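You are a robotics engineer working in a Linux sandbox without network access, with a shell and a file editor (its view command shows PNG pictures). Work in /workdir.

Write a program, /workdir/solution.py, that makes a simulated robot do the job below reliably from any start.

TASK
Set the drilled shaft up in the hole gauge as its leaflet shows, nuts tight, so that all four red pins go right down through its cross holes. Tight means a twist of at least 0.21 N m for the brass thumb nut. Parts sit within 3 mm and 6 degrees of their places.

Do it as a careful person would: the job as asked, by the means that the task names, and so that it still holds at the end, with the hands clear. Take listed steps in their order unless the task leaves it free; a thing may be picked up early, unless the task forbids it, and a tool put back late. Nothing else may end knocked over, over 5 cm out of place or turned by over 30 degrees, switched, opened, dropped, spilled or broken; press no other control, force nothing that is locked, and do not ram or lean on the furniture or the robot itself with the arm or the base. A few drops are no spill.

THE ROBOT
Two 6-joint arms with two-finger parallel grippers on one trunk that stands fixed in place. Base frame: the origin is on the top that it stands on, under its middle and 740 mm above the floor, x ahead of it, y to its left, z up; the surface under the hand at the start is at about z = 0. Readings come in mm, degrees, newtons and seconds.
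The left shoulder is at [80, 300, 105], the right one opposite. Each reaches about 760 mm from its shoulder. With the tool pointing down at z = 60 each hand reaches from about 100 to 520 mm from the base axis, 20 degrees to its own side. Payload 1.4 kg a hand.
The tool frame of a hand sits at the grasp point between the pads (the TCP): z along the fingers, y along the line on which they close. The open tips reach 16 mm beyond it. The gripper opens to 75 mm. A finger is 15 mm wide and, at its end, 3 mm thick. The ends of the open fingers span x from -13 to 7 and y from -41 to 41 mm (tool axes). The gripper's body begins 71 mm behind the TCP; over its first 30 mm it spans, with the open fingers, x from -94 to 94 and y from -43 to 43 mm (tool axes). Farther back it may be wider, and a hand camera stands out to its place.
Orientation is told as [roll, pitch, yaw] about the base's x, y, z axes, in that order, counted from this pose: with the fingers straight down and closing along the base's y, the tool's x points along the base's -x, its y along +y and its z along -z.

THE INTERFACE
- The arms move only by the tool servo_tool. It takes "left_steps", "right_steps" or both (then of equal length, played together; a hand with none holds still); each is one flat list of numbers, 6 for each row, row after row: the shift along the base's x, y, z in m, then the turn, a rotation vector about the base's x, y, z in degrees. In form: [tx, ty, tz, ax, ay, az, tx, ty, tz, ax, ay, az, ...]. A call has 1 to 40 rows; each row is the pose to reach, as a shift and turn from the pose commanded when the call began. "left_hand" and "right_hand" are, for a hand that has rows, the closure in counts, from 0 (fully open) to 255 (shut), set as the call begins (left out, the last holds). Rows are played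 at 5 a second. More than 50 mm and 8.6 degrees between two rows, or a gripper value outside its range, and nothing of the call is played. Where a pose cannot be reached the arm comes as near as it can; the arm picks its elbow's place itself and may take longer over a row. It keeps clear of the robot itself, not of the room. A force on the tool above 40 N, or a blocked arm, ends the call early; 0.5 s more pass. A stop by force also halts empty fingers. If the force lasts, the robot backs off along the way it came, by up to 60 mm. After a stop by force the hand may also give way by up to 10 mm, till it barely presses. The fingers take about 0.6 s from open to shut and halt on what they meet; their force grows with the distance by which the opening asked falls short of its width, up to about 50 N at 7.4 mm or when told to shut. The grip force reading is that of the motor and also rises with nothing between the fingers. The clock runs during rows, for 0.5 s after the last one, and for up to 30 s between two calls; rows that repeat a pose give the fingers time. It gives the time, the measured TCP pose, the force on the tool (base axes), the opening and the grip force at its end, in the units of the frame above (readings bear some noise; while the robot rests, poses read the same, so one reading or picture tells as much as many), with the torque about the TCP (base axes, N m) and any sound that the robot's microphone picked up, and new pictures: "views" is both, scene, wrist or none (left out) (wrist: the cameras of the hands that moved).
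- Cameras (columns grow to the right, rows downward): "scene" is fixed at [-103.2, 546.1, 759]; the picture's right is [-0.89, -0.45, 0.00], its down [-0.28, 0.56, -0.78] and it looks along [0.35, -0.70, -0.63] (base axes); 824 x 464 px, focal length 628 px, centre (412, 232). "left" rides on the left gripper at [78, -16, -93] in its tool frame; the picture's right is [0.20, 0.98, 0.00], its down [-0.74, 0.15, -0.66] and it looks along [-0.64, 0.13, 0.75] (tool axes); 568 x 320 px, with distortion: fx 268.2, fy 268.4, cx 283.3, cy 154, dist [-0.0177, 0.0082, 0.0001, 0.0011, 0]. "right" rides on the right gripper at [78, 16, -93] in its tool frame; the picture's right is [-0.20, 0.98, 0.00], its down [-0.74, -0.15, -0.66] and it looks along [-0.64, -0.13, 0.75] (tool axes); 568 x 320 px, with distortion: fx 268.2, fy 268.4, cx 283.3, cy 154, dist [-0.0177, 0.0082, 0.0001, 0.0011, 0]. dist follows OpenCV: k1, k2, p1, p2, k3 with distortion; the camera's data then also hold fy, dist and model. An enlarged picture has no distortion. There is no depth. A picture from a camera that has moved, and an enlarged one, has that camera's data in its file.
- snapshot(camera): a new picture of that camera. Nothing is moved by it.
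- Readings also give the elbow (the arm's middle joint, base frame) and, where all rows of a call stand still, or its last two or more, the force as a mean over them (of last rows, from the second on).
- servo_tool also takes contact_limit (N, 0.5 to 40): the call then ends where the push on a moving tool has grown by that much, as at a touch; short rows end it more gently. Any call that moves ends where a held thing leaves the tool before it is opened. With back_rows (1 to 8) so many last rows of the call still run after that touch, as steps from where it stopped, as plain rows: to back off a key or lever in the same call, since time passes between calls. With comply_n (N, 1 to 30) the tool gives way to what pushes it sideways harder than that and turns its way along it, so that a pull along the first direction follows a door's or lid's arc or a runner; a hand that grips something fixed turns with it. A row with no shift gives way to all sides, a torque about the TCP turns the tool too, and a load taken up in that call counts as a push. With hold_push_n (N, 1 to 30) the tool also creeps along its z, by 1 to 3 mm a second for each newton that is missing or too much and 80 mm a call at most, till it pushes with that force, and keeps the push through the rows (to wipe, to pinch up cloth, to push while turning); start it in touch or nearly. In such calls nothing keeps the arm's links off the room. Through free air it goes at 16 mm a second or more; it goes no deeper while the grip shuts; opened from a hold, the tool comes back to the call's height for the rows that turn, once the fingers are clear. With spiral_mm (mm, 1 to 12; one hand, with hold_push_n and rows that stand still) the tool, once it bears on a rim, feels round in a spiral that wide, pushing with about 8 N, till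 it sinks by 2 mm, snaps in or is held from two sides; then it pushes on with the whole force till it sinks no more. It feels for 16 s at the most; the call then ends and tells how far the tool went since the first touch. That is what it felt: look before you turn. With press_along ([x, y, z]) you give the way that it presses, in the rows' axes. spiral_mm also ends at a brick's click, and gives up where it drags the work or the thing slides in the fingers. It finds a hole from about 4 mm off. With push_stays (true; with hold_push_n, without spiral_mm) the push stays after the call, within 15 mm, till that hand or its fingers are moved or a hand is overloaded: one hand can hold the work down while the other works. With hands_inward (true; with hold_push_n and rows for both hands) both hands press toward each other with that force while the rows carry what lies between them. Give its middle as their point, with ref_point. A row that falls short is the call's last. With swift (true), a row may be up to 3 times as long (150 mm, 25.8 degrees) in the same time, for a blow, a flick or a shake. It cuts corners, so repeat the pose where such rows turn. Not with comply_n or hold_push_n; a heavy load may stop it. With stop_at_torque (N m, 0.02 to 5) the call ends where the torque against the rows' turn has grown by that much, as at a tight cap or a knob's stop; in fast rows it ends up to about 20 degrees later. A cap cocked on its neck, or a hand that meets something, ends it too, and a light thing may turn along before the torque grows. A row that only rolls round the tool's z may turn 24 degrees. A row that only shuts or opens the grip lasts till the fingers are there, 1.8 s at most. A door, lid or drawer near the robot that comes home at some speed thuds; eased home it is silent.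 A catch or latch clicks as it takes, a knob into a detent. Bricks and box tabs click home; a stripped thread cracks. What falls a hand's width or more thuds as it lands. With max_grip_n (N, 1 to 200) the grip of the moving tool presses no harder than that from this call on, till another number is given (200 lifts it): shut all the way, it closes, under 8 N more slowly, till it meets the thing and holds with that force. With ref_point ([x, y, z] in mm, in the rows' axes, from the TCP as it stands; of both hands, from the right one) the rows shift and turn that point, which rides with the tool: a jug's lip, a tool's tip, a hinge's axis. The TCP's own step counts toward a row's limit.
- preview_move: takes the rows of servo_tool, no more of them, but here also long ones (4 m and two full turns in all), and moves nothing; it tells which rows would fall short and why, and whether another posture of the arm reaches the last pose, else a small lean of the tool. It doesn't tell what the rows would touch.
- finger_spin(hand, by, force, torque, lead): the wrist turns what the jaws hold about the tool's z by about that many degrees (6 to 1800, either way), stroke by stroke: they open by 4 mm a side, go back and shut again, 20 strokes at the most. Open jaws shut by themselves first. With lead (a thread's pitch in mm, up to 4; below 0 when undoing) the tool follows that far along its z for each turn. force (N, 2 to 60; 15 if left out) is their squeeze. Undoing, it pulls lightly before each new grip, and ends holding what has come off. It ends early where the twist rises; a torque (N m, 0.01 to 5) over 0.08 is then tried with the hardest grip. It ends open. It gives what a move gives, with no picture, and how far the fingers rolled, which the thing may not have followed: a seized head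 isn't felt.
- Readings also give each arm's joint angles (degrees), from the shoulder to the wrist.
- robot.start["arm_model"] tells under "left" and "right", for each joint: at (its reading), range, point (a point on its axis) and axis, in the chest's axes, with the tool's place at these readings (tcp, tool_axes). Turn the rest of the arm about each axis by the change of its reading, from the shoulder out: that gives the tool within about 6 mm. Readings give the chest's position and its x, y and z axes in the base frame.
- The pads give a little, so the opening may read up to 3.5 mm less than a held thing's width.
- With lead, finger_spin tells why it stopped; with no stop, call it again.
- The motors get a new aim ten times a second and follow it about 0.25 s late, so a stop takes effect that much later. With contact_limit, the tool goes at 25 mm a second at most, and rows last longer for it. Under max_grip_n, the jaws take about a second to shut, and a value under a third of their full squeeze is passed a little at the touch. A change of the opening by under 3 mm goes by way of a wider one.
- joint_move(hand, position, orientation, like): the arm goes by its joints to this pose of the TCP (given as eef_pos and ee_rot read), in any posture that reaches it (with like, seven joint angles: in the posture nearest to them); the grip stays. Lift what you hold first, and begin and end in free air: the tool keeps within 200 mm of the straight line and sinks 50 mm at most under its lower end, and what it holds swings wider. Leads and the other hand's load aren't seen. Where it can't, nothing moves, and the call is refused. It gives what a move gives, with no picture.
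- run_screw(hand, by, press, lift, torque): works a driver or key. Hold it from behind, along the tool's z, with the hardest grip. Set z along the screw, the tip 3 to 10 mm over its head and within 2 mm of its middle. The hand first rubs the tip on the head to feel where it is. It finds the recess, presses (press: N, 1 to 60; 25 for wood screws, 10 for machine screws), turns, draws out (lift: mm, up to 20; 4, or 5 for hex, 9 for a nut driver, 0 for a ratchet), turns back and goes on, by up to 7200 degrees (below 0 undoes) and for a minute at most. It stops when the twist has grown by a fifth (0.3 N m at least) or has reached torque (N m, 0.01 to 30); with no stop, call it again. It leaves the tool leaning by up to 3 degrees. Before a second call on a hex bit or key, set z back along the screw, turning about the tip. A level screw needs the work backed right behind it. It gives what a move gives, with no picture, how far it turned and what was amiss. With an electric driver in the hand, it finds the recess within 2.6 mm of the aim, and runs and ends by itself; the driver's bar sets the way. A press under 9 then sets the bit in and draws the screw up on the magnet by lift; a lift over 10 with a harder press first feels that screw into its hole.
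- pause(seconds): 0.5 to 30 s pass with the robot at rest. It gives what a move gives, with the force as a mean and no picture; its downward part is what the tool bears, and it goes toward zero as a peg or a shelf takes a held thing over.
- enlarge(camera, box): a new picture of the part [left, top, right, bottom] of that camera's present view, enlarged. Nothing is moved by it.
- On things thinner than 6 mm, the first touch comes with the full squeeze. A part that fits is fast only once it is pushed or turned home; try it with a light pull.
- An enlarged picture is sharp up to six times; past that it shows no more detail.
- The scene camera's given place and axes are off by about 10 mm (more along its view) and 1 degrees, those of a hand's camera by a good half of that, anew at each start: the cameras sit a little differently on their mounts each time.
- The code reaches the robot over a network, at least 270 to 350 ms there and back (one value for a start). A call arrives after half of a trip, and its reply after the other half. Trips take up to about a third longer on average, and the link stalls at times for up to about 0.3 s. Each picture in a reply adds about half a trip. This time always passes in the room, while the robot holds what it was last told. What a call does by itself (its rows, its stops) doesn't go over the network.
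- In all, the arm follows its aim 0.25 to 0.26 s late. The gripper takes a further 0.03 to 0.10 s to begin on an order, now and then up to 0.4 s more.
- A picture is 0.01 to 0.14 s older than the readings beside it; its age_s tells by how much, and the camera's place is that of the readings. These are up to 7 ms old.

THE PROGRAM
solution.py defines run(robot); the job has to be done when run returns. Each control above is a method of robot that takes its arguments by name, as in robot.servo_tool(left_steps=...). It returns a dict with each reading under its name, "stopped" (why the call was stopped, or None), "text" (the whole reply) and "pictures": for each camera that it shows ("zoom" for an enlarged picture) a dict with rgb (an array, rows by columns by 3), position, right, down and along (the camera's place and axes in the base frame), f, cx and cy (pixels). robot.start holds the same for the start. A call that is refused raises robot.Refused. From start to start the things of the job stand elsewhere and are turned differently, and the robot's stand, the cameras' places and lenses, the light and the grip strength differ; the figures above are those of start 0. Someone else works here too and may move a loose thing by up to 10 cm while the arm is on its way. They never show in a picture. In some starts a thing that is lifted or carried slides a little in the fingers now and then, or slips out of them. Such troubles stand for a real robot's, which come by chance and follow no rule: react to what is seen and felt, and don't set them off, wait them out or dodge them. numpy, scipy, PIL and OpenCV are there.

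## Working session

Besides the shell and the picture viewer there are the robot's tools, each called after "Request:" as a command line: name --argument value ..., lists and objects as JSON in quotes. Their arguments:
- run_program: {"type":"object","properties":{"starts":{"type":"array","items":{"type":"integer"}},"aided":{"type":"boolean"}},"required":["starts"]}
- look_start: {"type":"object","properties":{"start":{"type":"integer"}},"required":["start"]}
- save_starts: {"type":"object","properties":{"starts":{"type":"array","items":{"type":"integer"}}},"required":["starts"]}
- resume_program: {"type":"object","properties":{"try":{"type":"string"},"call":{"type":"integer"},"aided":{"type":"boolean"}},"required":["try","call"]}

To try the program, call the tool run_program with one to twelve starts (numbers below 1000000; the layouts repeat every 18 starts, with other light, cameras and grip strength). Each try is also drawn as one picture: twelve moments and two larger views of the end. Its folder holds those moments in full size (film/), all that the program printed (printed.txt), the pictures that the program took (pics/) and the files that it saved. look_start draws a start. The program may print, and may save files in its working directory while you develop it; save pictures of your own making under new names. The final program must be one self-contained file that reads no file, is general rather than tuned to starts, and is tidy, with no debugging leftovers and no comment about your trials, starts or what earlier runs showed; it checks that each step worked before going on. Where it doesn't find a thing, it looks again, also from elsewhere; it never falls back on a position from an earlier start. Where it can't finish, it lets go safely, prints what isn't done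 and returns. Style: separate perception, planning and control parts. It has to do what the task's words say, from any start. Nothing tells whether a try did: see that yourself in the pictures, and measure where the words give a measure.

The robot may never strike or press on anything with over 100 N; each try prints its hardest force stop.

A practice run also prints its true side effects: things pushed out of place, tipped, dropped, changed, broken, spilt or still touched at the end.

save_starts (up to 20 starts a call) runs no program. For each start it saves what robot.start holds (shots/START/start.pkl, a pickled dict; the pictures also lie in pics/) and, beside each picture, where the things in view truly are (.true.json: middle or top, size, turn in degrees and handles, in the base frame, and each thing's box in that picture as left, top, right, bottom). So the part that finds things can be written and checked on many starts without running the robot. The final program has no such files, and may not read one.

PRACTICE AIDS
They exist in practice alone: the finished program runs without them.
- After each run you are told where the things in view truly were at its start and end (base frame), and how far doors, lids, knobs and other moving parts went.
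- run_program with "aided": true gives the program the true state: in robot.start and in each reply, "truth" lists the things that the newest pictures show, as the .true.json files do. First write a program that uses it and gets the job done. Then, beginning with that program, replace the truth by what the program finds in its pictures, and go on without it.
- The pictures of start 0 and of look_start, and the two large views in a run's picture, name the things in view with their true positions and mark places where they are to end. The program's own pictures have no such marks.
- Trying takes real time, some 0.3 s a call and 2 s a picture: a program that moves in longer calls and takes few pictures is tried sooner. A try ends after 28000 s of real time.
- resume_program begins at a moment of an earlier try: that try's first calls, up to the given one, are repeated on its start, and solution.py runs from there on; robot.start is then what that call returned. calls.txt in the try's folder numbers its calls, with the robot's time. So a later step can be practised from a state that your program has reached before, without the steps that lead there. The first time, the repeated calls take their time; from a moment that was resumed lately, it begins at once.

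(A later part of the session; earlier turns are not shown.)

```bash
cd /workdir/dev; cat src/40_bench.py
```

```text
# ======================================================================================
# Perception: finding things and keeping track of them
# ======================================================================================

CELL = 2.5          # of the maps on which footprints are sought
ROUND = 30          # footprints shorter than this are taken as discs
FOUND = 0.72        # least share of a shape's edges that a picture must bear out


class View:
    """What a hand's camera shows from one posture: its whole picture and enlarged parts."""

    def __init__(self, picture, model, joints, opening, enlarge):
        self.pictures, self.model, self.joints, self.enlarge = [picture], model, joints, enlarge
        self.fingers, self._free = finger_cover(opening), None

    @property
    def camera(self):
        return self.model.camera(self.joints)

    def zoom(self, points, border):
        """Adds an enlarged picture of points in the room, with a border around them, unless there is one."""
        whole, points = self.pictures[0], carry(inverse(self.camera), points)
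        pixels, border = whole.project(points), border * whole.focal[0] / max(points[:, 2].mean(), 50)
        low, high = (np.clip(corner, 0, whole.size) for corner in (pixels.min(0) - border, pixels.max(0) + border))
        share = max(((high - low) / whole.size).max(), 0.17)
        if share < 0.75 and not any(p.focal[0] * share > 0.7 * whole.focal[0] and p.contains(p.project(points), 8).all()
                                    for p in self.pictures):
            size = (share * whole.size).astype(int)
            corner = np.clip((low + high - size) / 2, 1, whole.size - size - 1).astype(int)
            self.pictures.append(self.enlarge(np.r_[corner, corner + size].tolist()))

    def shows(self, points):
        """The pixels of points in the room, and whether the hand leaves them in sight."""
        whole = self.pictures[0]
        if self._free is None:
            columns, rows = np.meshgrid(*(np.arange(2, size, 4) for size in whole.size))
            ends = carry(self.model.mount, 300 * whole.rays(np.c_[columns.ravel(), rows.ravel()]))
            self._free = ~self.fingers.hides(self.model.mount[:3, 3], ends, 1.5).reshape(rows.shape)
        points = carry(inverse(self.camera), points)
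        pixels = whole.project(points)
        cells = np.clip(pixels / 4, 0, np.array(self._free.shape[::-1]) - 1).astype(int)
        return pixels, whole.contains(pixels, 2) & (points[..., 2] > 30) & self._free[cells[..., 1], cells[..., 0]]

    def fit(self, shape, guess, covariance, covers=(), reaches=(4, 2, 1, 0.5), begins=()):
        """As fit_shape, with all poses in the room, from the best of some begins; covers lists (shape, pose)."""
        camera = self.camera
        back = inverse(camera)
        covers = [(self.fingers, inverse(self.model.mount), 1.0)] + [(c, back @ place, -0.4) for c, place in covers]
        guess, prior = back @ guess, np.linalg.inv(covariance)

        def merit(fit):
            move = as_move(inverse(guess) @ fit.pose)
            return fit.support * (1 - 0.004 * move @ prior @ move)

        rough = [fit_shape(shape, guess, covariance, self.pictures, covers, reaches[:2], back @ begin) for begin in begins]
        begin = max(rough, key=merit).pose if rough else None
        fit = fit_shape(shape, guess, covariance, self.pictures, covers, reaches[bool(rough):], begin)
        fit.pose = camera @ fit.pose
        return fit


def scatter(place, covariance, count):
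    """A pose, and others spread around it as its covariance suggests."""
    moves = np.random.default_rng(0).normal(0, 1.2, (count // 2, 6)) @ np.linalg.cholesky(covariance).T
    return [place] + [place @ small_move(sign * move) for move in moves for sign in (1, -1)]


def level_spread(place, shift, height, tilt, yaw):
    """Covariance of a thing's pose from its deviations along and about the room's axes."""
    return spread((shift, shift, height), (tilt, tilt, yaw), pose(rotation=place[:3, :3].T))


def level_grid(low, high, step, level):
    x, y = np.mgrid[low[0]:high[0]:step, low[1]:high[1]:step]
    return np.dstack([x, y, np.full(x.shape, float(level))])


def footprint_masks(footprint, yaw):
    """The inside of a footprint, and a band around it."""
    length, width = footprint
    reach = int((np.hypot(length, width) + 18) / CELL)
    x, y = np.tensordot(rot_z(-yaw)[:2, :2], CELL * np.mgrid[-reach:reach + 1, -reach:reach + 1], 1)
    gap = np.hypot(x, y) - length if length < ROUND else np.maximum(np.abs(x) - length, np.abs(y) - width)
    masks = ramp(-gap, 0, width / 2), (gap > 2) & (gap < 9 + min(width, 20) / 3)
    return [(mask / mask.sum()).astype(np.float32) for mask in masks]


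def footprints(view, lie, area, most):
    """Where in an area (low and high corner) a lie's tint fills its footprint: (merit, frame), best first."""
    (length, width), (low, high) = lie.footprint, np.asarray(area, float)
    grid = level_grid(low - length, high + length, CELL, lie.level)
    pixels, shown = view.shows(grid)
    grid = grid[..., :2]
    if not shown.any():
        return []
    tint = lie.tint(cv2.blur(view.pictures[0].rgb, (3, 3))).astype(np.float32)
    tint = cv2.remap(tint, pixels.astype(np.float32), None, cv2.INTER_LINEAR)
    maps = np.dstack([tint * shown, shown]).astype(np.float32)
    yaws = [0] if length < ROUND else np.arange(0, 90 if length == width else 180, np.clip(40 * width / length, 3, 10))
    merits = []
    for yaw in yaws:
        inside, around = (cv2.filter2D(maps, -1, mask, borderType=cv2.BORDER_CONSTANT)
                          for mask in footprint_masks(lie.footprint, yaw))
        merits.append((inside[..., 0] / (inside[..., 1] + 0.05) - around[..., 0] / (around[..., 1] + 0.05))
                      * ramp(inside[..., 1], 0.15, 0.7))
    merit = np.max(merits, axis=0) * np.all((grid >= low) & (grid <= high), axis=2)
    found = []
    while len(found) < most and merit.max() > 0.25:
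        cell = np.unravel_index(merit.argmax(), merit.shape)
        frame = pose((*grid[cell], 0), rot_z(yaws[int(np.argmax([m[cell] for m in merits]))]))
        found.append((float(merit[cell]), frame))
        x, y = np.moveaxis((grid - grid[cell]) @ frame[:2, :2], -1, 0)
        merit[(np.abs(x) < length + 5) & (np.abs(y) < width + 5)] = 0
    return found


class Thing:
    """A thing with its pose, the height at which its middle rests and the distance it was measured from."""

    def __init__(self, kind, place):
        self.kind, self.pose, self.distance = kind, place, np.inf
        self.level = self.middle[2]

    @property
    def middle(self):
        return carry(self.pose, self.kind.middle)

    @property
    def corners(self):
        return carry(self.pose, self.kind.shape.corners)

    @property
    def boxes(self):
        return [upright_box(*box, self.pose) for box in self.kind.boxes]


def find_base(view, area):
    """The best fit of the gauge's base in a view, or None."""
    fits = [view.fit(BASE.shape, frame, level_spread(frame, 15, 15, 5, 5), (), (20, 10, 5, 2.5, 1.5))
            for _, frame in footprints(view, BASE.lies[0], area, 2)]
    return max((fit for fit in fits if fit.score > 0.6 and fit.seen > 0.5), key=lambda fit: fit.support, default=None)


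def sight_base(view, frame):
    """The fit of the base in a view, where it is known to be about at frame; or None."""
    fit = view.fit(BASE.shape, frame, spread(8, 3), (), (12, 6, 3, 1.5, 1))
    if fit.score < 0.75:
        fit = find_base(view, (frame[:2, 3] - 70, frame[:2, 3] + 70))
        if fit and fit.pose[:3, 0] @ frame[:3, 0] < 0:
            fit.pose = fit.pose @ pose(rotation=rot_z(180))
    return fit if fit and fit.score > 0.68 and fit.seen > 0.4 else None


class Bench:
    """What is known of the gauge, of the parts that sit in it and of those that lie around."""

    def __init__(self, frame):
        self.frame = frame
        self.gauge, self.loose, self.seated, self.held = BASE.shape, [], {}, None
        self.rest, self.hints, self.looks = [], [], []
        self.strayed, self.upset = set(), set()     # kinds that have been lost, and that may have toppled
        x, y = frame[:2, 3]
        self.area = np.array([(50, y - 430), (x + 180, y + 290)])
        self.cells = level_grid(*self.area, 20, 10)
        self.unseen = np.ones(self.cells.shape[:2])

    @property
    def things(self):
        return [Thing(BASE, self.frame)] + self.loose + list(self.seated.values())

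    def missing(self, kind):
        return kind.count - sum(thing.kind is kind for thing in self.things + [self.held] if thing)

    @property
    def incomplete(self):
        return any(self.missing(kind) for kind in LOOSE_KINDS)

    def in_gauge(self, thing):
        return inverse(self.frame) @ thing.pose

    def spares(self, kind):
        return [thing for thing in self.loose if thing.kind is kind]

    def mark(self, seat, filled):
        """Notes whether a seat is filled; what sits in it helps to fix the gauge in pictures."""
        self.seated.pop(seat.name, None)
        if filled:
            self.seated[seat.name] = Thing(seat.kind, self.frame @ seat.pose)
        self.gauge = Shape()
        self.gauge.join(BASE.shape, pose())
        for other in SEATS:
            if other.name in self.seated:
                self.gauge.join(other.kind.shape, other.pose)

    def covers(self, view, target, size, without=None):
        """The known things that may stand between the camera and a ball around a point."""
        eye = view.camera[:3, 3]
        return [(thing.kind.shape, thing.pose) for thing in self.things
                if thing is not without and line_distances(thing.middle, eye, target) < thing.kind.size + size]

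    def measure(self, view, thing, guess, covariance, reaches, begins=()):
        covers = self.covers(view, thing.middle, thing.kind.size, thing)
        return view.fit(thing.kind.shape, guess, covariance, covers, reaches, begins)

    def confirm(self, view, thing):
        """Measures a loose thing anew; gives whether it is there, or None if the view cannot tell."""
        distance = norm(thing.middle - view.camera[:3, 3])
        if distance > 400 or not view.shows(thing.middle)[1]:
            return None
        guess = shifted(thing.pose, (thing.level - thing.middle[2]) * Z)
        covariance = level_spread(guess, 4, 1.5, 2, 3 if thing.kind.size > 50 else 8)
        if thing.kind is SHAFT:
            covariance[3, 3] = 12 ** 2
        begins = scatter(guess, covariance, 0 if distance > 250 else 40 if thing.kind is SHAFT else 10)
        fit = self.measure(view, thing, guess, covariance, (4, 2, 1.2, 0.7), begins)
        trace('confirm', thing.kind, view, fit, distance, guess)  #DEV
        if fit.seen > 0.3 and fit.score > FOUND - 0.1:
            if distance < thing.distance + 20:
                thing.pose, thing.distance = fit.pose, distance
            return True
        return False if fit.seen > 0.6 and fit.score < 0.4 else None

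    def sight_gauge(self, view, frame):
        """The gauge's pose as an arm sees it from one posture, where it is about at frame; or None."""
        covers = [(thing.kind.shape, thing.pose) for thing in self.loose + [self.held]
                  if thing and norm(thing.middle - frame[:3, 3]) < 200]
        covariance = spread(2.5, 0.8)
        fit = view.fit(self.gauge, frame, covariance, covers, (4, 2, 1, 0.6))
        if fit.score < 0.72:
            fit = view.fit(self.gauge, frame, covariance, covers, (4, 2, 1, 0.6), scatter(frame, 2 * covariance, 12))
        trace('gauge', self.gauge, view, fit, as_move(inverse(frame) @ fit.pose), frame)  #DEV
        return fit.pose if fit.score > 0.45 else None

    def sight_seat(self, view, frame, seat):
        """The pose, in the gauge's frame, of a part that stands in or on a seat; None if none is seen."""
        guess = frame @ seat.pose
        covariance = level_spread(guess, 1.0, seat.entry, 1.0 if seat.kind is BAR else 2.5, 2)
        if seat.kind is SHAFT:
            covariance = spread((1, 0.7, 2), (15, 1, 1))
        begins = [shifted(guess, height * Z) for height in np.arange(0, seat.entry + 2, 3)]
        begins += scatter(guess, covariance, 12 * (seat.kind is SHAFT))
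        view.zoom(np.vstack([carry(begin, np.clip(seat.kind.shape.corners, -45, 45)) for begin in begins]), 6)
        fit = view.fit(seat.kind.shape, guess, covariance, [(self.gauge, frame)], (3, 1.5, 0.8, 0.5), begins)
        trace('check', seat.kind, view, fit, np.array(misfit(seat, inverse(frame) @ fit.pose)), guess)  #DEV
        return inverse(frame) @ fit.pose if fit.score > 0.62 and fit.seen > 0.25 else None

    def sight_load(self, view, tool, load):
        """The pose in the hand of the held thing, which may have slid from where it was; or None."""
        kind, guess, pads = self.held.kind, tool @ load, inverse(load) @ pose(8 * Z)
        view.zoom(carry(guess, np.clip(kind.shape.corners, -45, 45)), 10)
        covariance = spread((1.5, 0.7, 1.5), (4 if kind is SHAFT else 1.5, 3, 1.5), pads)
        covers = self.covers(view, carry(guess, kind.middle), kind.size)
        fit = view.fit(kind.shape, guess, covariance, covers, (3, 1.5, 0.8, 0.5))
        if fit.score < 0.88:
            covariance = spread((5, 0.7, 5), (15 if kind is SHAFT else 1.5, 6 if kind.size > 50 else 15, 1.5), pads)
            slid = view.fit(kind.shape, guess, covariance, covers, (3, 1.5, 0.8, 0.5), scatter(guess, covariance, 40))
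            if slid.score > max(fit.score + 0.06, 0.75) and slid.support > fit.support:
                fit = slid
        trace('load', kind, view, fit, as_move(inverse(tool) @ fit.pose @ inverse(load)), guess)  #DEV
        return inverse(tool) @ fit.pose if fit.score > 0.5 else None

    def taken(self, point, kind):
        """Whether a point lies in or close to a known thing, other than what a kind is kept in."""
        boxes = [box for thing in self.things if (thing.kind, kind) != (HOLDER, PIN) for box in thing.boxes]
        return Obstacles(boxes + self.rest * (kind is not SHAFT)).clearance(np.r_[point, 0][None], -99) < 5

    def haunts(self, kind):
        """The lies in which a kind is sought, each with its area; what has fallen may lie on other things."""
        area = self.area + np.multiply([(-30, -100), (0, 100)], kind in self.strayed)
        haunts = [(lie, area) for lie in kind.lies if kind in self.upset or not lie.fallen]
        for thing in self.things if kind in self.upset and kind is not HOLDER else ():
            if thing.kind in (BASE, HOLDER):
                top, outline = thing.kind.boxes[0][1][2], thing.corners[:, :2]
                haunts += [(lie._replace(level=lie.level + top, poses=[shifted(place, top * Z) for place in lie.poses]),
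                            (outline.min(0), outline.max(0))) for lie in kind.lies if lie.level < 24]
        return haunts

    def identify(self, view, kind, lie, frame):
        """The best fit among the poses that share a footprint, and the thing in that pose."""
        things = [Thing(kind, frame @ place) for place in lie.poses]
        view.zoom(np.vstack([thing.corners for thing in things]), 5)
        spreads = [level_spread(thing.pose, 5, 1.5, 2, 3 if kind.size > 50 else 10) for thing in things]
        rough = [self.measure(view, thing, thing.pose, covariance, (6, 3, 1.5)) for thing, covariance in zip(things, spreads)]
        best = int(np.argmax([fit.support for fit in rough]))
        thing, begins = things[best], scatter(rough[best].pose, spreads[best] / 3, 16 * (kind is SHAFT))
        fit = self.measure(view, thing, thing.pose, spreads[best], (2, 1.5, 1, 0.6), begins)
        if kind in self.upset and 0.4 < fit.score < 0.85:
            covariance = level_spread(fit.pose, 5, 7, 6 if kind.size > 50 else 18, 3 if kind.size > 50 else 12)
            aslant = self.measure(view, thing, fit.pose, covariance, (5, 2.5, 1.2, 0.6), scatter(fit.pose, covariance, 30))
            if aslant.score > max(fit.score + 0.08, 0.8) and aslant.support > fit.support:
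                fit, thing = aslant, Thing(kind, aslant.pose)
        thing.pose, thing.distance = fit.pose, norm(thing.middle - view.camera[:3, 3])
        return fit, thing

    def discover(self, view, kind):
        """Adds the things of a kind that a view shows well, and notes where it hints at others."""
        eye, found, sights = view.camera[:3, 3], [], []
        for lie, area in self.haunts(kind):
            for merit, frame in footprints(view, lie, area, kind.count + 1):
                heart = frame[:3, 3] + lie.level * Z
                if self.taken(heart, kind):
                    continue
                outline = heart + 0.8 * np.array([(1, 0), (-1, 0), (0, 1), (0, -1)]) * lie.footprint @ frame[:3, :2].T
                if norm(heart - eye) < 400 and merit > 0.35 and view.shows(outline)[1].all():
                    found.append(self.identify(view, kind, lie, frame))
                    trace('cand', kind, view, found[-1][0], merit, frame)  #DEV
                    merit *= found[-1][0].score
                self.hints.append((merit, kind, heart))
        for fit, thing in sorted(found, key=lambda pair: -pair[0].score):
            sight = unit(carry(fit.pose, kind.heart) - eye)
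            if (fit.score > FOUND and fit.seen > (0.45 if kind is PIN else 0.7) and self.missing(kind)
                    and all(norm(sight - other) * thing.distance > 9 for other in sights)):
                sights.append(sight)
                self.loose.append(thing)
                if kind is SHAFT and not self.rest and thing.level > 20:
                    level = pose((*thing.middle[:2], 21), rot_z(heading(fit.pose[:3, 0])))
                    self.rest = [upright_box(*box, level) for box in SHAFT_REST]

    def review(self, view):
        """Checks the loose things in a view and looks in it for those that are missing."""
        for thing in list(self.loose):
            if self.confirm(view, thing) is False:
                self.lose(thing, thing.middle)
        for kind in LOOSE_KINDS:
            if self.missing(kind):
                self.discover(view, kind)
        shown = view.shows(self.cells)[1]
        self.unseen *= np.where(shown, 0.1 + 0.9 * ramp(np.linalg.norm(self.cells - view.camera[:3, 3], axis=-1), 300, 480), 1)

    def lose(self, thing, point, fallen=False):
        """Gives up what is known of a thing, which is likely to be near a point."""
        if fallen:
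            self.upset.add(thing.kind)
        self.loose = [other for other in self.loose if other is not thing]
        self.strayed.add(thing.kind)
        self.unseen = 0.2 * self.unseen + np.exp(-(np.linalg.norm(self.cells[..., :2] - point[:2], axis=-1) / 110) ** 2)
        self.hints, self.looks = [], []
```

```bash
cd /workdir/dev; cat src/50_routes.py src/55_plan.py
```

```text
# ======================================================================================
# Planning: free space, routes and viewpoints
# ======================================================================================

MARGIN = 3.0        # kept from the ends of the joints' ranges
HUB = np.array([-5.0, 100, 70, 90, 0])      # the arm drawn in and high, whatever the first joint's angle
PARK = np.r_[-35, HUB]
FREE_SPOTS = [(0, -0.22, 1), (0.5, -0.25, 1), (-0.5, -0.25, 1)]     # lines of sight past the fingers


class Obstacles:
    """The table and boxes with rounded upright edges, each given as (pose, half sizes, radius)."""

    def __init__(self, boxes):
        backs = np.array([inverse(box[0]) for box in boxes])
        self.turns, self.shifts = backs[:, :3, :3].transpose(0, 2, 1), backs[:, None, :3, 3]
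        self.radii = np.array([[box[2]] for box in boxes], float)
        self.cores = np.array([[box[1]] for box in boxes], float) - self.radii[..., None] * (1, 1, 0)

    def _distances(self, points, chosen=slice(None)):
        gaps = np.abs(points @ self.turns[chosen] + self.shifts[chosen]) - self.cores[chosen]
        x, y, z = gaps[..., 0], gaps[..., 1], gaps[..., 2]
        flat = np.hypot(np.maximum(x, 0), np.maximum(y, 0)) + np.minimum(np.maximum(x, y), 0) - self.radii[chosen]
        return np.hypot(np.maximum(flat, 0), np.maximum(z, 0)) + np.minimum(np.maximum(flat, z), 0)

    def clearance(self, spheres, table=0.0):
        """The least gap to the spheres, with the table taken as lying at that height."""
        least = (spheres[:, 2] - spheres[:, 3]).min() - table
        middle = spheres[:, :3].mean(0)
        size = (np.linalg.norm(spheres[:, :3] - middle, axis=1) + spheres[:, 3]).max()
        near = self._distances(middle[None])[:, 0] - size < min(least, 40)
        if near.any():
            least = min(least, (self._distances(spheres[:, :3], near) - spheres[:, 3]).min())
        return float(min(least, 40))


def upright_box(low, high, radius=0.0, frame=np.eye(4)):
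    low, high = np.array(low, float), np.array(high, float)
    return frame @ pose((low + high) / 2), (high - low) / 2, radius


def upright_cylinder(x, y, radius, low, high):
    return upright_box((x - radius, y - radius, low), (x + radius, y + radius, high), radius)


ROBOT_BOXES = [upright_cylinder(60, -300, 50, 0, 200), upright_cylinder(60, 300, 50, 0, 200),
               upright_cylinder(0, 0, 58, 0, 150), upright_cylinder(-35, 0, 48, 150, 400)]
UNKNOWN_LAYER = upright_box((60, -900, 0), (480, 900, 60))


def room_boxes(frame):
    """What is kept clear of around the gauge: the leaflets behind it and the other kit to its left."""
    return ROBOT_BOXES + [upright_box((-900, 0, 0), (300, 30, 330), 0, frame @ pose(186 * Y, rot_x(-25))),
                          upright_box((-900, -130, 0), (-294, 130, 40), 0, frame),
                          upright_box((-340, 75, 0), (-302, 115, 100), 0, frame),
                          upright_box((-900, -130, 0), (-400, 130, 145), 0, frame)]


def obstacles_of(bench, without=None, extra=()):
    boxes = [box for thing in bench.things if thing is not without for box in thing.boxes]
    return Obstacles(room_boxes(bench.frame) + bench.rest + boxes + list(extra))


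def leaning(model, tool):
    """Motor angles for a tool pose, leant outward about the TCP as far as the arm's reach asks."""
    axis = unit(np.cross(tool[:3, 3] - model.foot, Z))
    for lean in range(0, 60, 3):
        joints = model.joints(pose(tool[:3, 3], turn(lean * axis) @ tool[:3, :3]), MARGIN - 1)
        if joints is not None:
            return joints
    return None


def straight(model, start, goal, step=10.0):
    """Motor angles along the straight way between two tool poses; None if it leaves the reach."""
    count = 1 + int(norm(goal[:3, 3] - start[:3, 3]) / step)
    postures = [leaning(model, blend(start, goal, (i + 1) / count)) for i in range(count)]
    return None if any(joints is None for joints in postures) else postures


def arch(model, start, goal, obstacles, carried):
    """The room to spare, and legs of motor angles that go up, across and down no higher than need be."""
    ends = [model.tool(joints) for joints in (start, goal)]
    rooms = [model.room(joints, carried, obstacles) for joints in (start, goal)]

    def spare_room(joints):
        place = model.tool(joints)[:3, 3]
        wanted = min(25, *(room + 0.25 * norm(place - end[:3, 3]) for room, end in zip(rooms, ends)))
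        return model.room(joints, carried, obstacles) - wanted + 2

    best, most = [], -np.inf
    for height in (0, 70, 100, 130, 160, 200, 250, 300):
        climbs = [straight(model, end, shifted(end, (height - end[2, 3]) * Z), 20) if height > end[2, 3] + 5 else []
                  for end in ends]
        if any(climb is None for climb in climbs):
            continue
        up, down = [start] + climbs[0], climbs[1][::-1] + [goal]
        across = list(np.linspace(up[-1], down[0], 2 + int(np.abs((up[-1] - down[0]) * (3, 3, 3, 2, 2, 1)).max() / 9)))
        spare = min(map(spare_room, up[1:] + across + down[:-1]))
        if spare > most:
            best, most = [leg for leg in (up, across, down) if len(leg) > 1], spare
        if spare >= 0:
            break
    return most, best


def route(model, start, goal, obstacles, carried):
    """Legs of motor angles to a goal, by way of a drawn-in posture if need be; None if there is no room."""
    ways = [arch(model, start, goal, obstacles, carried)]
    for share in (0.5, 0, 1):
        if max(spare for spare, _ in ways) > -6:
            break
        hub = np.r_[start[0] + share * (goal[0] - start[0]), HUB]
        (first, there), (second, on) = (arch(model, a, b, obstacles, carried) for a, b in ((start, hub), (hub, goal)))
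        ways.append((min(first, second), there + on))
    spare, legs = max(ways, key=lambda way: way[0])
    trace('route', spare, len(ways))  #DEV
    return legs if spare > -20 else None


def viewpoints(model, target, distance, spot=FREE_SPOTS[0]):
    """Motor angles, with the line of sight, that bring a point to a spot of the picture."""
    azimuth = rot_z(heading(target - model.foot))
    for pitch, lean, yaw in itertools.product(range(-60, 31, 15), range(-45, 46, 15), range(-120, 121, 30)):
        rotation = azimuth @ rot_y(pitch) @ rot_x(lean) @ rot_z(yaw) @ DOWN
        sight = rotation @ model.mount[:3, :3] @ unit(spot)
        if sight[2] < -0.55:
            joints = model.joints(pose(target - distance * sight - rotation @ model.mount[:3, 3], rotation), MARGIN + 2)
            if joints is not None:
                yield joints, sight


def best_viewpoint(model, target, distance, obstacles, start, shunned=()):
    """A steep view of a point that is soon reached, along another line than the shunned ones."""
    def cost(candidate):
        joints, sight = candidate
        return (angle_between(sight, -Z) + 0.08 * np.abs(joints - start).sum()
                + 2 * sum(max(0, 35 - angle_between(sight, other)) for other in shunned))

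    hand = hand_spheres(OPEN)
    for further, spot in itertools.product((0, -40, 40, -80, 100), FREE_SPOTS):
        for joints, sight in sorted(viewpoints(model, np.asarray(target, float), distance + further, spot), key=cost):
            if model.room(joints, hand, obstacles) > 20:
                return joints, sight
    return None, None


def varied_viewpoints(model, target, obstacles, start, count):
    """Postures as unlike each other as may be that all show a point, in a short order."""
    hand = hand_spheres(OPEN)
    free = []
    for distance in (210, 290, 370, 450):
        if distance < 300 or len(free) < 12 * count:
            free += [joints for joints, _ in viewpoints(model, target, distance)
                     if abs(joints[4] - 90) < 40 and model.room(joints, hand, obstacles) > 20]
    if len(free) < count:
        return free
    free = np.array(free)
    scaled = free * (2, 1, 1, 1, 1.3, 0.6)
    picked = [int(np.abs(free - start).sum(1).argmin())]
    while len(picked) < count:
        picked.append(int(np.linalg.norm(scaled[:, None] - scaled[picked], axis=2).min(1).argmax()))
    tour = [start]
    while picked:
        picked.sort(key=lambda i: -np.abs(free[i] - tour[-1]).max())
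        tour.append(free[picked.pop()])
    return tour[1:]


def next_look(bench, foot):
    """The point to look at next for what is missing."""
    def fresh(points):
        return 0.4 ** sum(np.linalg.norm((points - point)[..., :2], axis=-1) < 35 for point, _ in bench.looks)

    def handy(points):
        return np.where(np.linalg.norm((points - foot)[..., :2], axis=-1) < 400, 1, 0.5)

    worth = cv2.GaussianBlur(bench.unseen, (0, 0), 3.5, borderType=cv2.BORDER_CONSTANT) * fresh(bench.cells) * handy(bench.cells)
    choices = [(worth.max(), bench.cells.reshape(-1, 3)[worth.argmax()])]
    choices += [(merit * fresh(point) * handy(point), point) for merit, kind, point in bench.hints
                if bench.missing(kind) and not bench.taken(point, kind)]
    return max(choices, key=lambda choice: choice[0])[1]


# ======================================================================================
# Planning: which hand takes which part by which grip
# ======================================================================================

STAND_OFF = 45.0        # the hand comes and goes along its fingers from this far
HOVER = 5.0             # gap under a part while it is lined up with its seat
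RELAY_COST = 45.0
NUT_OPENING = 48.0

# A way to hold a part at one place: its awkwardness, the part's pose and how wide the fingers may open.
Hold = namedtuple("Hold", "cost pose opening")
# One carry of a thing; seat is None where it is only set down to be gripped anew.
Move = namedtuple("Move", "cost side thing grip take put seat")


def sight_cost(model, tool, target, obstacles):
    """A penalty for a flat or a barred line of sight from the hand's camera to a point."""
    eye = carry(tool, model.mount[:3, 3])
    line = np.linspace(eye, target + 30 * unit(eye - target), 12)
    return max(0, angle_between(target - eye, -Z) - 60) + 30 * (obstacles.clearance(np.c_[line, [5] * 12]) < 0)


def rate_hold(model, kind, place, grip, obstacles, rise, exact=False):
    """The Hold of a part at a place, from which it can go straight up by rise; None if there is none.

    Unless the place must be met exactly, the fingers may at worst graze what lies next to it.
    """
    tool = place @ grip.tool
    if tool[2, 2] > -0.3 or abs(tool[2, 1]) > 0.72:
        return None
    postures = [model.joints(frame, MARGIN) for frame in (tool, shifted(tool, rise * Z))]
    if any(joints is None for joints in postures):
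        return None
    way = [postures[0]] + [leaning(model, tool @ pose(-back * Z)) for back in (12, 26, STAND_OFF)]
    if any(joints is None for joints in way):
        return None
    strain = (0.25 * angle_between(tool[:3, 2], -Z) + 30 * abs(tool[2, 1]) + 0.1 * abs(postures[0][5])
              + 0.15 * abs(postures[0][4] - 90) + max(0, 15 - min(map(joint_margin, postures)))
              + sight_cost(model, tool, carry(place, kind.heart), obstacles) * (1 if exact else 0.4))
    for setback in model.setbacks:
        change = as_move(inverse(setback) @ tool)
        strain += 70 * max(0, 1 - norm(change / (40, 40, 40, 35, 35, 35)))
    holds, floor = [], min(0, carry(place, kind.shape.corners)[:, 2].min())
    for gap in (10, 6, 3.5):
        hand = hand_spheres(grip.width + 2 * gap)
        if (carry(tool, hand[:, :3])[:, 2] - hand[:, 3]).min() < floor - 1:
            continue
        room = min(model.room(joints, hand, obstacles, -12) for joints in way)
        if room > (1 if exact else -6):
            cost = strain + 1.5 * (10 - gap) + 3 * max(0, 8 - room) + 15 * max(0, 1 - room)
            holds.append(Hold(cost, place, grip.width + 2 * gap))
        if not -16 < room < 8:
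            break
    return min(holds, key=lambda hold: hold.cost, default=None)


def holds_at(models, kind, place, obstacles, rise, keys=None, exact=False):
    """The best Hold at a place for each (side, grip) that has one."""
    best = {}
    for side, grip in itertools.product(models, kind.grips) if keys is None else keys:
        holds = [rate_hold(models[side], kind, place @ twin, grip, obstacles, rise, exact) for twin in kind.twins]
        if any(holds):
            best[side, grip] = min(filter(None, holds), key=lambda hold: hold.cost)
    return best


def seat_holds(models, frame, seat, obstacles):
    """The Holds in which a part can be brought into a seat; a pin may be let go of a little short."""
    keys, holds = list(itertools.product(models, seat.kind.grips)), {}
    for short in (0, 4, 8) if seat.kind is PIN else (0,):
        found = holds_at(models, seat.kind, shifted(frame @ seat.pose, short * Z), obstacles,
                         seat.entry + HOVER - short, keys, True)
        holds.update({key: hold._replace(cost=hold.cost + 3 * short) for key, hold in found.items()})
        keys = [key for key in keys if key not in holds]
    return holds


def occupant(bench, seat):
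    """The loose part that stands in or on a seat without being home; or None."""
    return next((thing for thing in bench.spares(seat.kind) if misfit(seat, bench.in_gauge(thing))[0] < 8), None)


def lift_height(bench, thing):
    """How far a thing must go straight up to be free of what it stands in."""
    for seat in SEATS:
        if occupant(bench, seat) is thing:
            return max(seat.entry + HOVER - misfit(seat, bench.in_gauge(thing))[1], 6)
    return 36 if thing.kind is PIN and thing.pose[2, 2] > 0.9 else 12


def best_move(thing, takes, puts, seat):
    moves = [Move(takes[side, grip].cost + put.cost + grip.cost, side, thing, grip, takes[side, grip], put, seat)
             for (side, grip), put in puts.items() if (side, grip) in takes]
    return min(moves, key=lambda move: move.cost, default=None)


def free_spots(bench, thing, feet):
    """Points of the table with room for a thing, well within reach of some arms' feet; the best first."""
    obstacles = obstacles_of(bench, thing)
    points = level_grid(*bench.area, 25, 5).reshape(-1, 3)
    radius = min(thing.kind.size, 40)
    costs = np.array([max(abs(norm((point - foot)[:2]) - 280) for foot in feet) + 0.1 * norm(point - thing.middle)
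                      - 4 * obstacles.clearance(np.r_[point, radius + 15][None], -99) for point in points])
    spots = []
    for point in points[np.argsort(costs)]:
        if all(norm(point - spot) > 60 for spot in spots) and obstacles.clearance(np.r_[point, radius][None], -99) > 8:
            spots.append(point * (1, 1, 0))
    return spots


def table_poses(kind, spot):
    """The ways in which a part can be left on the table at a spot."""
    if kind is VEE:
        return [pose(spot) @ place for lie in kind.lies[:3] for place in lie.poses]
    if kind is PIN:
        return [pose(spot) @ place for place in kind.lies[1].poses]
    if kind is NUT:
        return [pose(spot)]
    return [pose(spot + (5 * Z if kind is SHAFT else 0), rot_z(yaw)) for yaw in range(0, 180, 30)]


def has_room(obstacles, kind, place):
    return obstacles.clearance(np.c_[carry(place, kind.spheres[:, :3]), kind.spheres[:, 3]], -99) > 8


def plan_relay(models, bench, thing, takes, puts):
    """The first of two moves that bring a thing to its seat by way of the table, with the cost of both."""
    obstacles, relays = obstacles_of(bench, thing), []
    sides = {min(holds, key=lambda key: holds[key].cost)[0] for holds in (takes, puts)}
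    for tried, spot in enumerate(free_spots(bench, thing, [models[side].foot for side in sides])[:10]):
        if relays and tried >= 3:
            break
        for place in table_poses(thing.kind, spot):
            if not has_room(obstacles, thing.kind, place):
                continue
            first = best_move(thing, takes, holds_at(models, thing.kind, place, obstacles, 12, takes), None)
            second = first and best_move(thing, holds_at(models, thing.kind, place, obstacles, 12, puts), puts, None)
            if second:
                relays.append(first._replace(cost=first.cost + second.cost + RELAY_COST))
    return min(relays, key=lambda move: move.cost, default=None)


def plan_move(models, bench, seats):
    """The best next move toward filling one of some like seats; or None.

    A part that lies on the gauge goes first, else the one that is hardest to bring in.
    """
    spares = bench.spares(seats[0].kind)
    astray = next((thing for thing in spares if np.all(np.abs(bench.in_gauge(thing)[:2, 3]) < (135, 55))), None)
    obstacles = obstacles_of(bench, astray)
    puts = [(seat, seat_holds(models, bench.frame, seat, obstacles)) for seat in seats
            if occupant(bench, seat) in (None, astray)]
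    any_put = {}
    for key, hold in sorted((item for _, holds in puts for item in holds.items()), key=lambda item: -item[1].cost):
        any_put[key] = hold
    moves = []
    for thing in [astray] if astray else spares:
        takes = holds_at(models, thing.kind, thing.pose, obstacles_of(bench, thing), lift_height(bench, thing))
        options = list(filter(None, (best_move(thing, takes, holds, seat) for seat, holds in puts)))
        if takes and any_put and not any(move.cost < 110 for move in options):
            options += filter(None, [plan_relay(models, bench, thing, takes, any_put)])
        if options:
            moves.append(min(options, key=lambda move: move.cost))
    return max(moves, key=lambda move: move.cost, default=None)


def plan_put_aside(model, bench, grip, rotation):
    """A Hold that leaves the held thing on the table, upright as at a rotation; or None."""
    kind, obstacles = bench.held.kind, obstacles_of(bench)
    tips = carry(grip.tool, hand_spheres(grip.width)[:, :3])
    lowest = (np.vstack([kind.shape.corners, tips]) @ rotation[2]).min()
    for spot in free_spots(bench, bench.held, [model.foot]):
        places = [pose(spot - lowest * Z, rot_z(yaw) @ rotation) for yaw in range(0, 360, 30)]
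        holds = [rate_hold(model, kind, place, grip, obstacles, 12) for place in places if has_room(obstacles, kind, place)]
        if any(holds):
            return min(filter(None, holds), key=lambda hold: hold.cost)
    return None


def nut_tool(frame, seat, yaw, height):
    """The tool's pose that grips a nut from above on its stud."""
    return frame @ seat.pose @ pose(height * Z, rot_z(yaw)) @ NUT.grips[0].tool


def plan_strokes(models, bench, seat):
    """The side whose hand can roll farthest about a stud, and the yaws at which a stroke begins and ends."""
    obstacles, hand = obstacles_of(bench, occupant(bench, seat)), hand_spheres(NUT_OPENING)
    best = (None, 0, 0)
    for side, model in models.items():
        last = None
        for yaw in range(-360, 360, 5):
            postures = [model.joints(nut_tool(bench.frame, seat, yaw, height), MARGIN + 1) for height in (-2, 12)]
            if any(joints is None for joints in postures) or model.room(postures[1], hand, obstacles) < 3:
                last = None
                continue
            last = yaw if last is None else last
            if yaw - last > best[1] - best[2]:
                best = (side, yaw, last)
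    return best
```

```bash
cd /workdir/dev; cat src/60_control.py
```

```text
# ======================================================================================
# Control: one arm
# ======================================================================================

# The angle by which friction lets each joint rest off its command; the signs keep the TCP quiet.
SLACK = np.array([0.35, 0.7, -0.8, 0.5, 0.55, 0.4])
GRIP_FORCE = 60


class Trouble(Exception):
    """A step did not go as planned."""


class Stopped(Trouble):
    """The robot ended a move early."""


class Arm:
    """Moves one arm by motor angles, and shakes its joints free of friction where it must be exact."""

    def __init__(self, robot, side):
        self.robot, self.side, self.model = robot, side, ArmModel(side)
        self.cast = Picture(robot.start["pictures"][side]).colour_cast()
        self._take(robot.start)
        self.command = self.read
        self.load = None        # pose of the held thing in the tool's frame

    def _take(self, reply):
        self.reply = reply
        angles = Rotation.from_euler("xyz", reply[self.side + "_ee_rot"], degrees=True)
        self.read = pose(reply[self.side + "_eef_pos"], angles.as_matrix() @ DOWN)
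        self.joints = np.array(reply[self.side + "_joint angles"], float)[[0, 1, 3, 4, 5, 6]]
        exact = solve_joints(self.side, self.read)
        if exact is not None and np.abs(exact - self.joints).max() < 0.3:
            self.joints = exact
        self.opening = reply[self.side + "_gripper_width"]

    @property
    def tool(self):
        return self.model.tool(self.joints)

    @property
    def aim(self):
        """The commanded motor angles."""
        joints = solve_joints(self.side, self.command)
        return self.joints if joints is None else joints

    def reach(self, tool):
        joints = leaning(self.model, tool)
        if joints is None:
            raise Trouble("the %s arm cannot reach %s" % (self.side, tool[:3, 3].round()))
        return joints

    def play(self, postures, opening=None, look=False, **options):
        """Plays one row for each posture."""
        if opening is not None:
            options[self.side + "_hand"] = int(np.clip(round((75.2 - opening) / 0.2955), 0, 255))
        for first in range(0, len(postures), 40):
            tools = [tool_pose(self.side, joints) for joints in postures[first:first + 40]]
            rows = [np.r_[(tool[:3, 3] - self.command[:3, 3]) / 1000, turn_vector(tool[:3, :3] @ self.command[:3, :3].T)]
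                    for tool in tools]
            if look and first + 40 >= len(postures):
                options["views"] = "wrist"
            try:
                self._take(self.robot.servo_tool(**{self.side + "_steps": np.ravel(rows).tolist()}, **options))
            except self.robot.Refused as refusal:
                raise Trouble("a move was refused: %s" % refusal) from refusal
            short = any("out of reach" in key for key in self.reply)
            self.command = self.read if short or self.reply["stopped"] else tools[-1]
            trace('play', self, len(rows), options)  #DEV
            if self.reply["stopped"]:
                raise Stopped("the %s arm was %s" % (self.side, self.reply["stopped"]))
            if short:
                trace('short', [v for k, v in self.reply.items() if 'out of reach' in k], self.joints)  #DEV
                raise Trouble("the %s arm fell short of a pose" % self.side)

    def timed(self, leg, pace):
        """Postures along a leg, at most pace mm apart, that begin and end gently."""
        dense = np.vstack([np.linspace(a, b, 4)[:-1] for a, b in zip(leg, leg[1:])] + [leg[-1]])
        tools = [tool_pose(self.side, joints) for joints in dense]
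        moves = [as_move(inverse(a) @ b) for a, b in zip(tools, tools[1:])]
        effort = np.r_[0, np.cumsum([max(norm(m[:3]) / pace, norm(m[3:]) / 7.5) + 1e-6 for m in moves])]
        count = int(1.3 * effort[-1]) + 1
        shares = np.arange(1, count + 1) / count
        eased = effort[-1] * (shares - 0.3 * np.sin(2 * np.pi * shares) / (2 * np.pi))
        return list(np.column_stack([np.interp(eased, effort, column) for column in dense.T]))

    def follow(self, legs, pace=40, **options):
        legs = [[self.aim] + list(legs[0])] + list(legs[1:])
        postures = [joints for leg in legs for joints in self.timed(leg, pace)]
        self.play(postures + postures[-1:] * (2 if options.get("look") else 0), **options)

    def glide(self, tool, pace=2.0, strength=1.3, fade=4, **options):
        """Goes straight to a tool pose, pace mm a row, with a shaking that then fades."""
        start = self.model.tool(self.aim)
        change = as_move(inverse(start) @ tool)
        count = 1 + int(max(norm(change[:3]) / pace, norm(change[3:]) / 2))
        postures = [self.reach(blend(start, tool, (i + 1) / count)) for i in range(count)]
        strengths = np.r_[[strength] * count, np.linspace(strength, 0.8, fade), 0]
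        postures += postures[-1:] * (fade + 1)
        signs = (-1) ** np.arange(len(postures))[::-1]
        self.play(list(postures + np.outer(signs * strengths, SLACK)), **options)

    def settle(self, tool, pace=4.0, **options):
        """Comes to rest exactly at a tool pose in free air, and takes what is left over into account."""
        self.glide(tool, pace, 2.2, 9, **options)
        self.command = blend(self.command, self.read, 0.7)

    def stir(self, tool, radius):
        """Goes round a tool pose in a level spiral, out and in again, with shaking."""
        shares = np.linspace(0, 1, 24)
        postures = [self.reach(shifted(tool, rot_z(900 * share) @ X * radius * np.sin(np.pi * share))) for share in shares]
        self.play(list(postures + np.outer(1.3 * (-1) ** np.arange(len(shares)), SLACK)))

    def back_off(self, **options):
        self.glide(self.model.tool(self.aim) @ pose(-STAND_OFF * Z), 6, 1.0, 1, **options)

    def rise(self, height, **options):
        self.glide(shifted(self.model.tool(self.aim), height * Z), 4, **options)

    def grip(self, opening):
        self.play([self.aim] * 3, opening=opening, max_grip_n=GRIP_FORCE)

    def view(self):
        """What the hand's camera shows now."""
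        def enlarge(box):
            return Picture(self.robot.enlarge(camera=self.side, box=box)["pictures"]["zoom"], self.cast)

        pictures = self.reply.get("pictures") or {}
        if self.side not in pictures:
            pictures = self.robot.snapshot(camera=self.side)["pictures"]
        return View(Picture(pictures[self.side], self.cast), self.model, self.joints, self.opening, enlarge)
```

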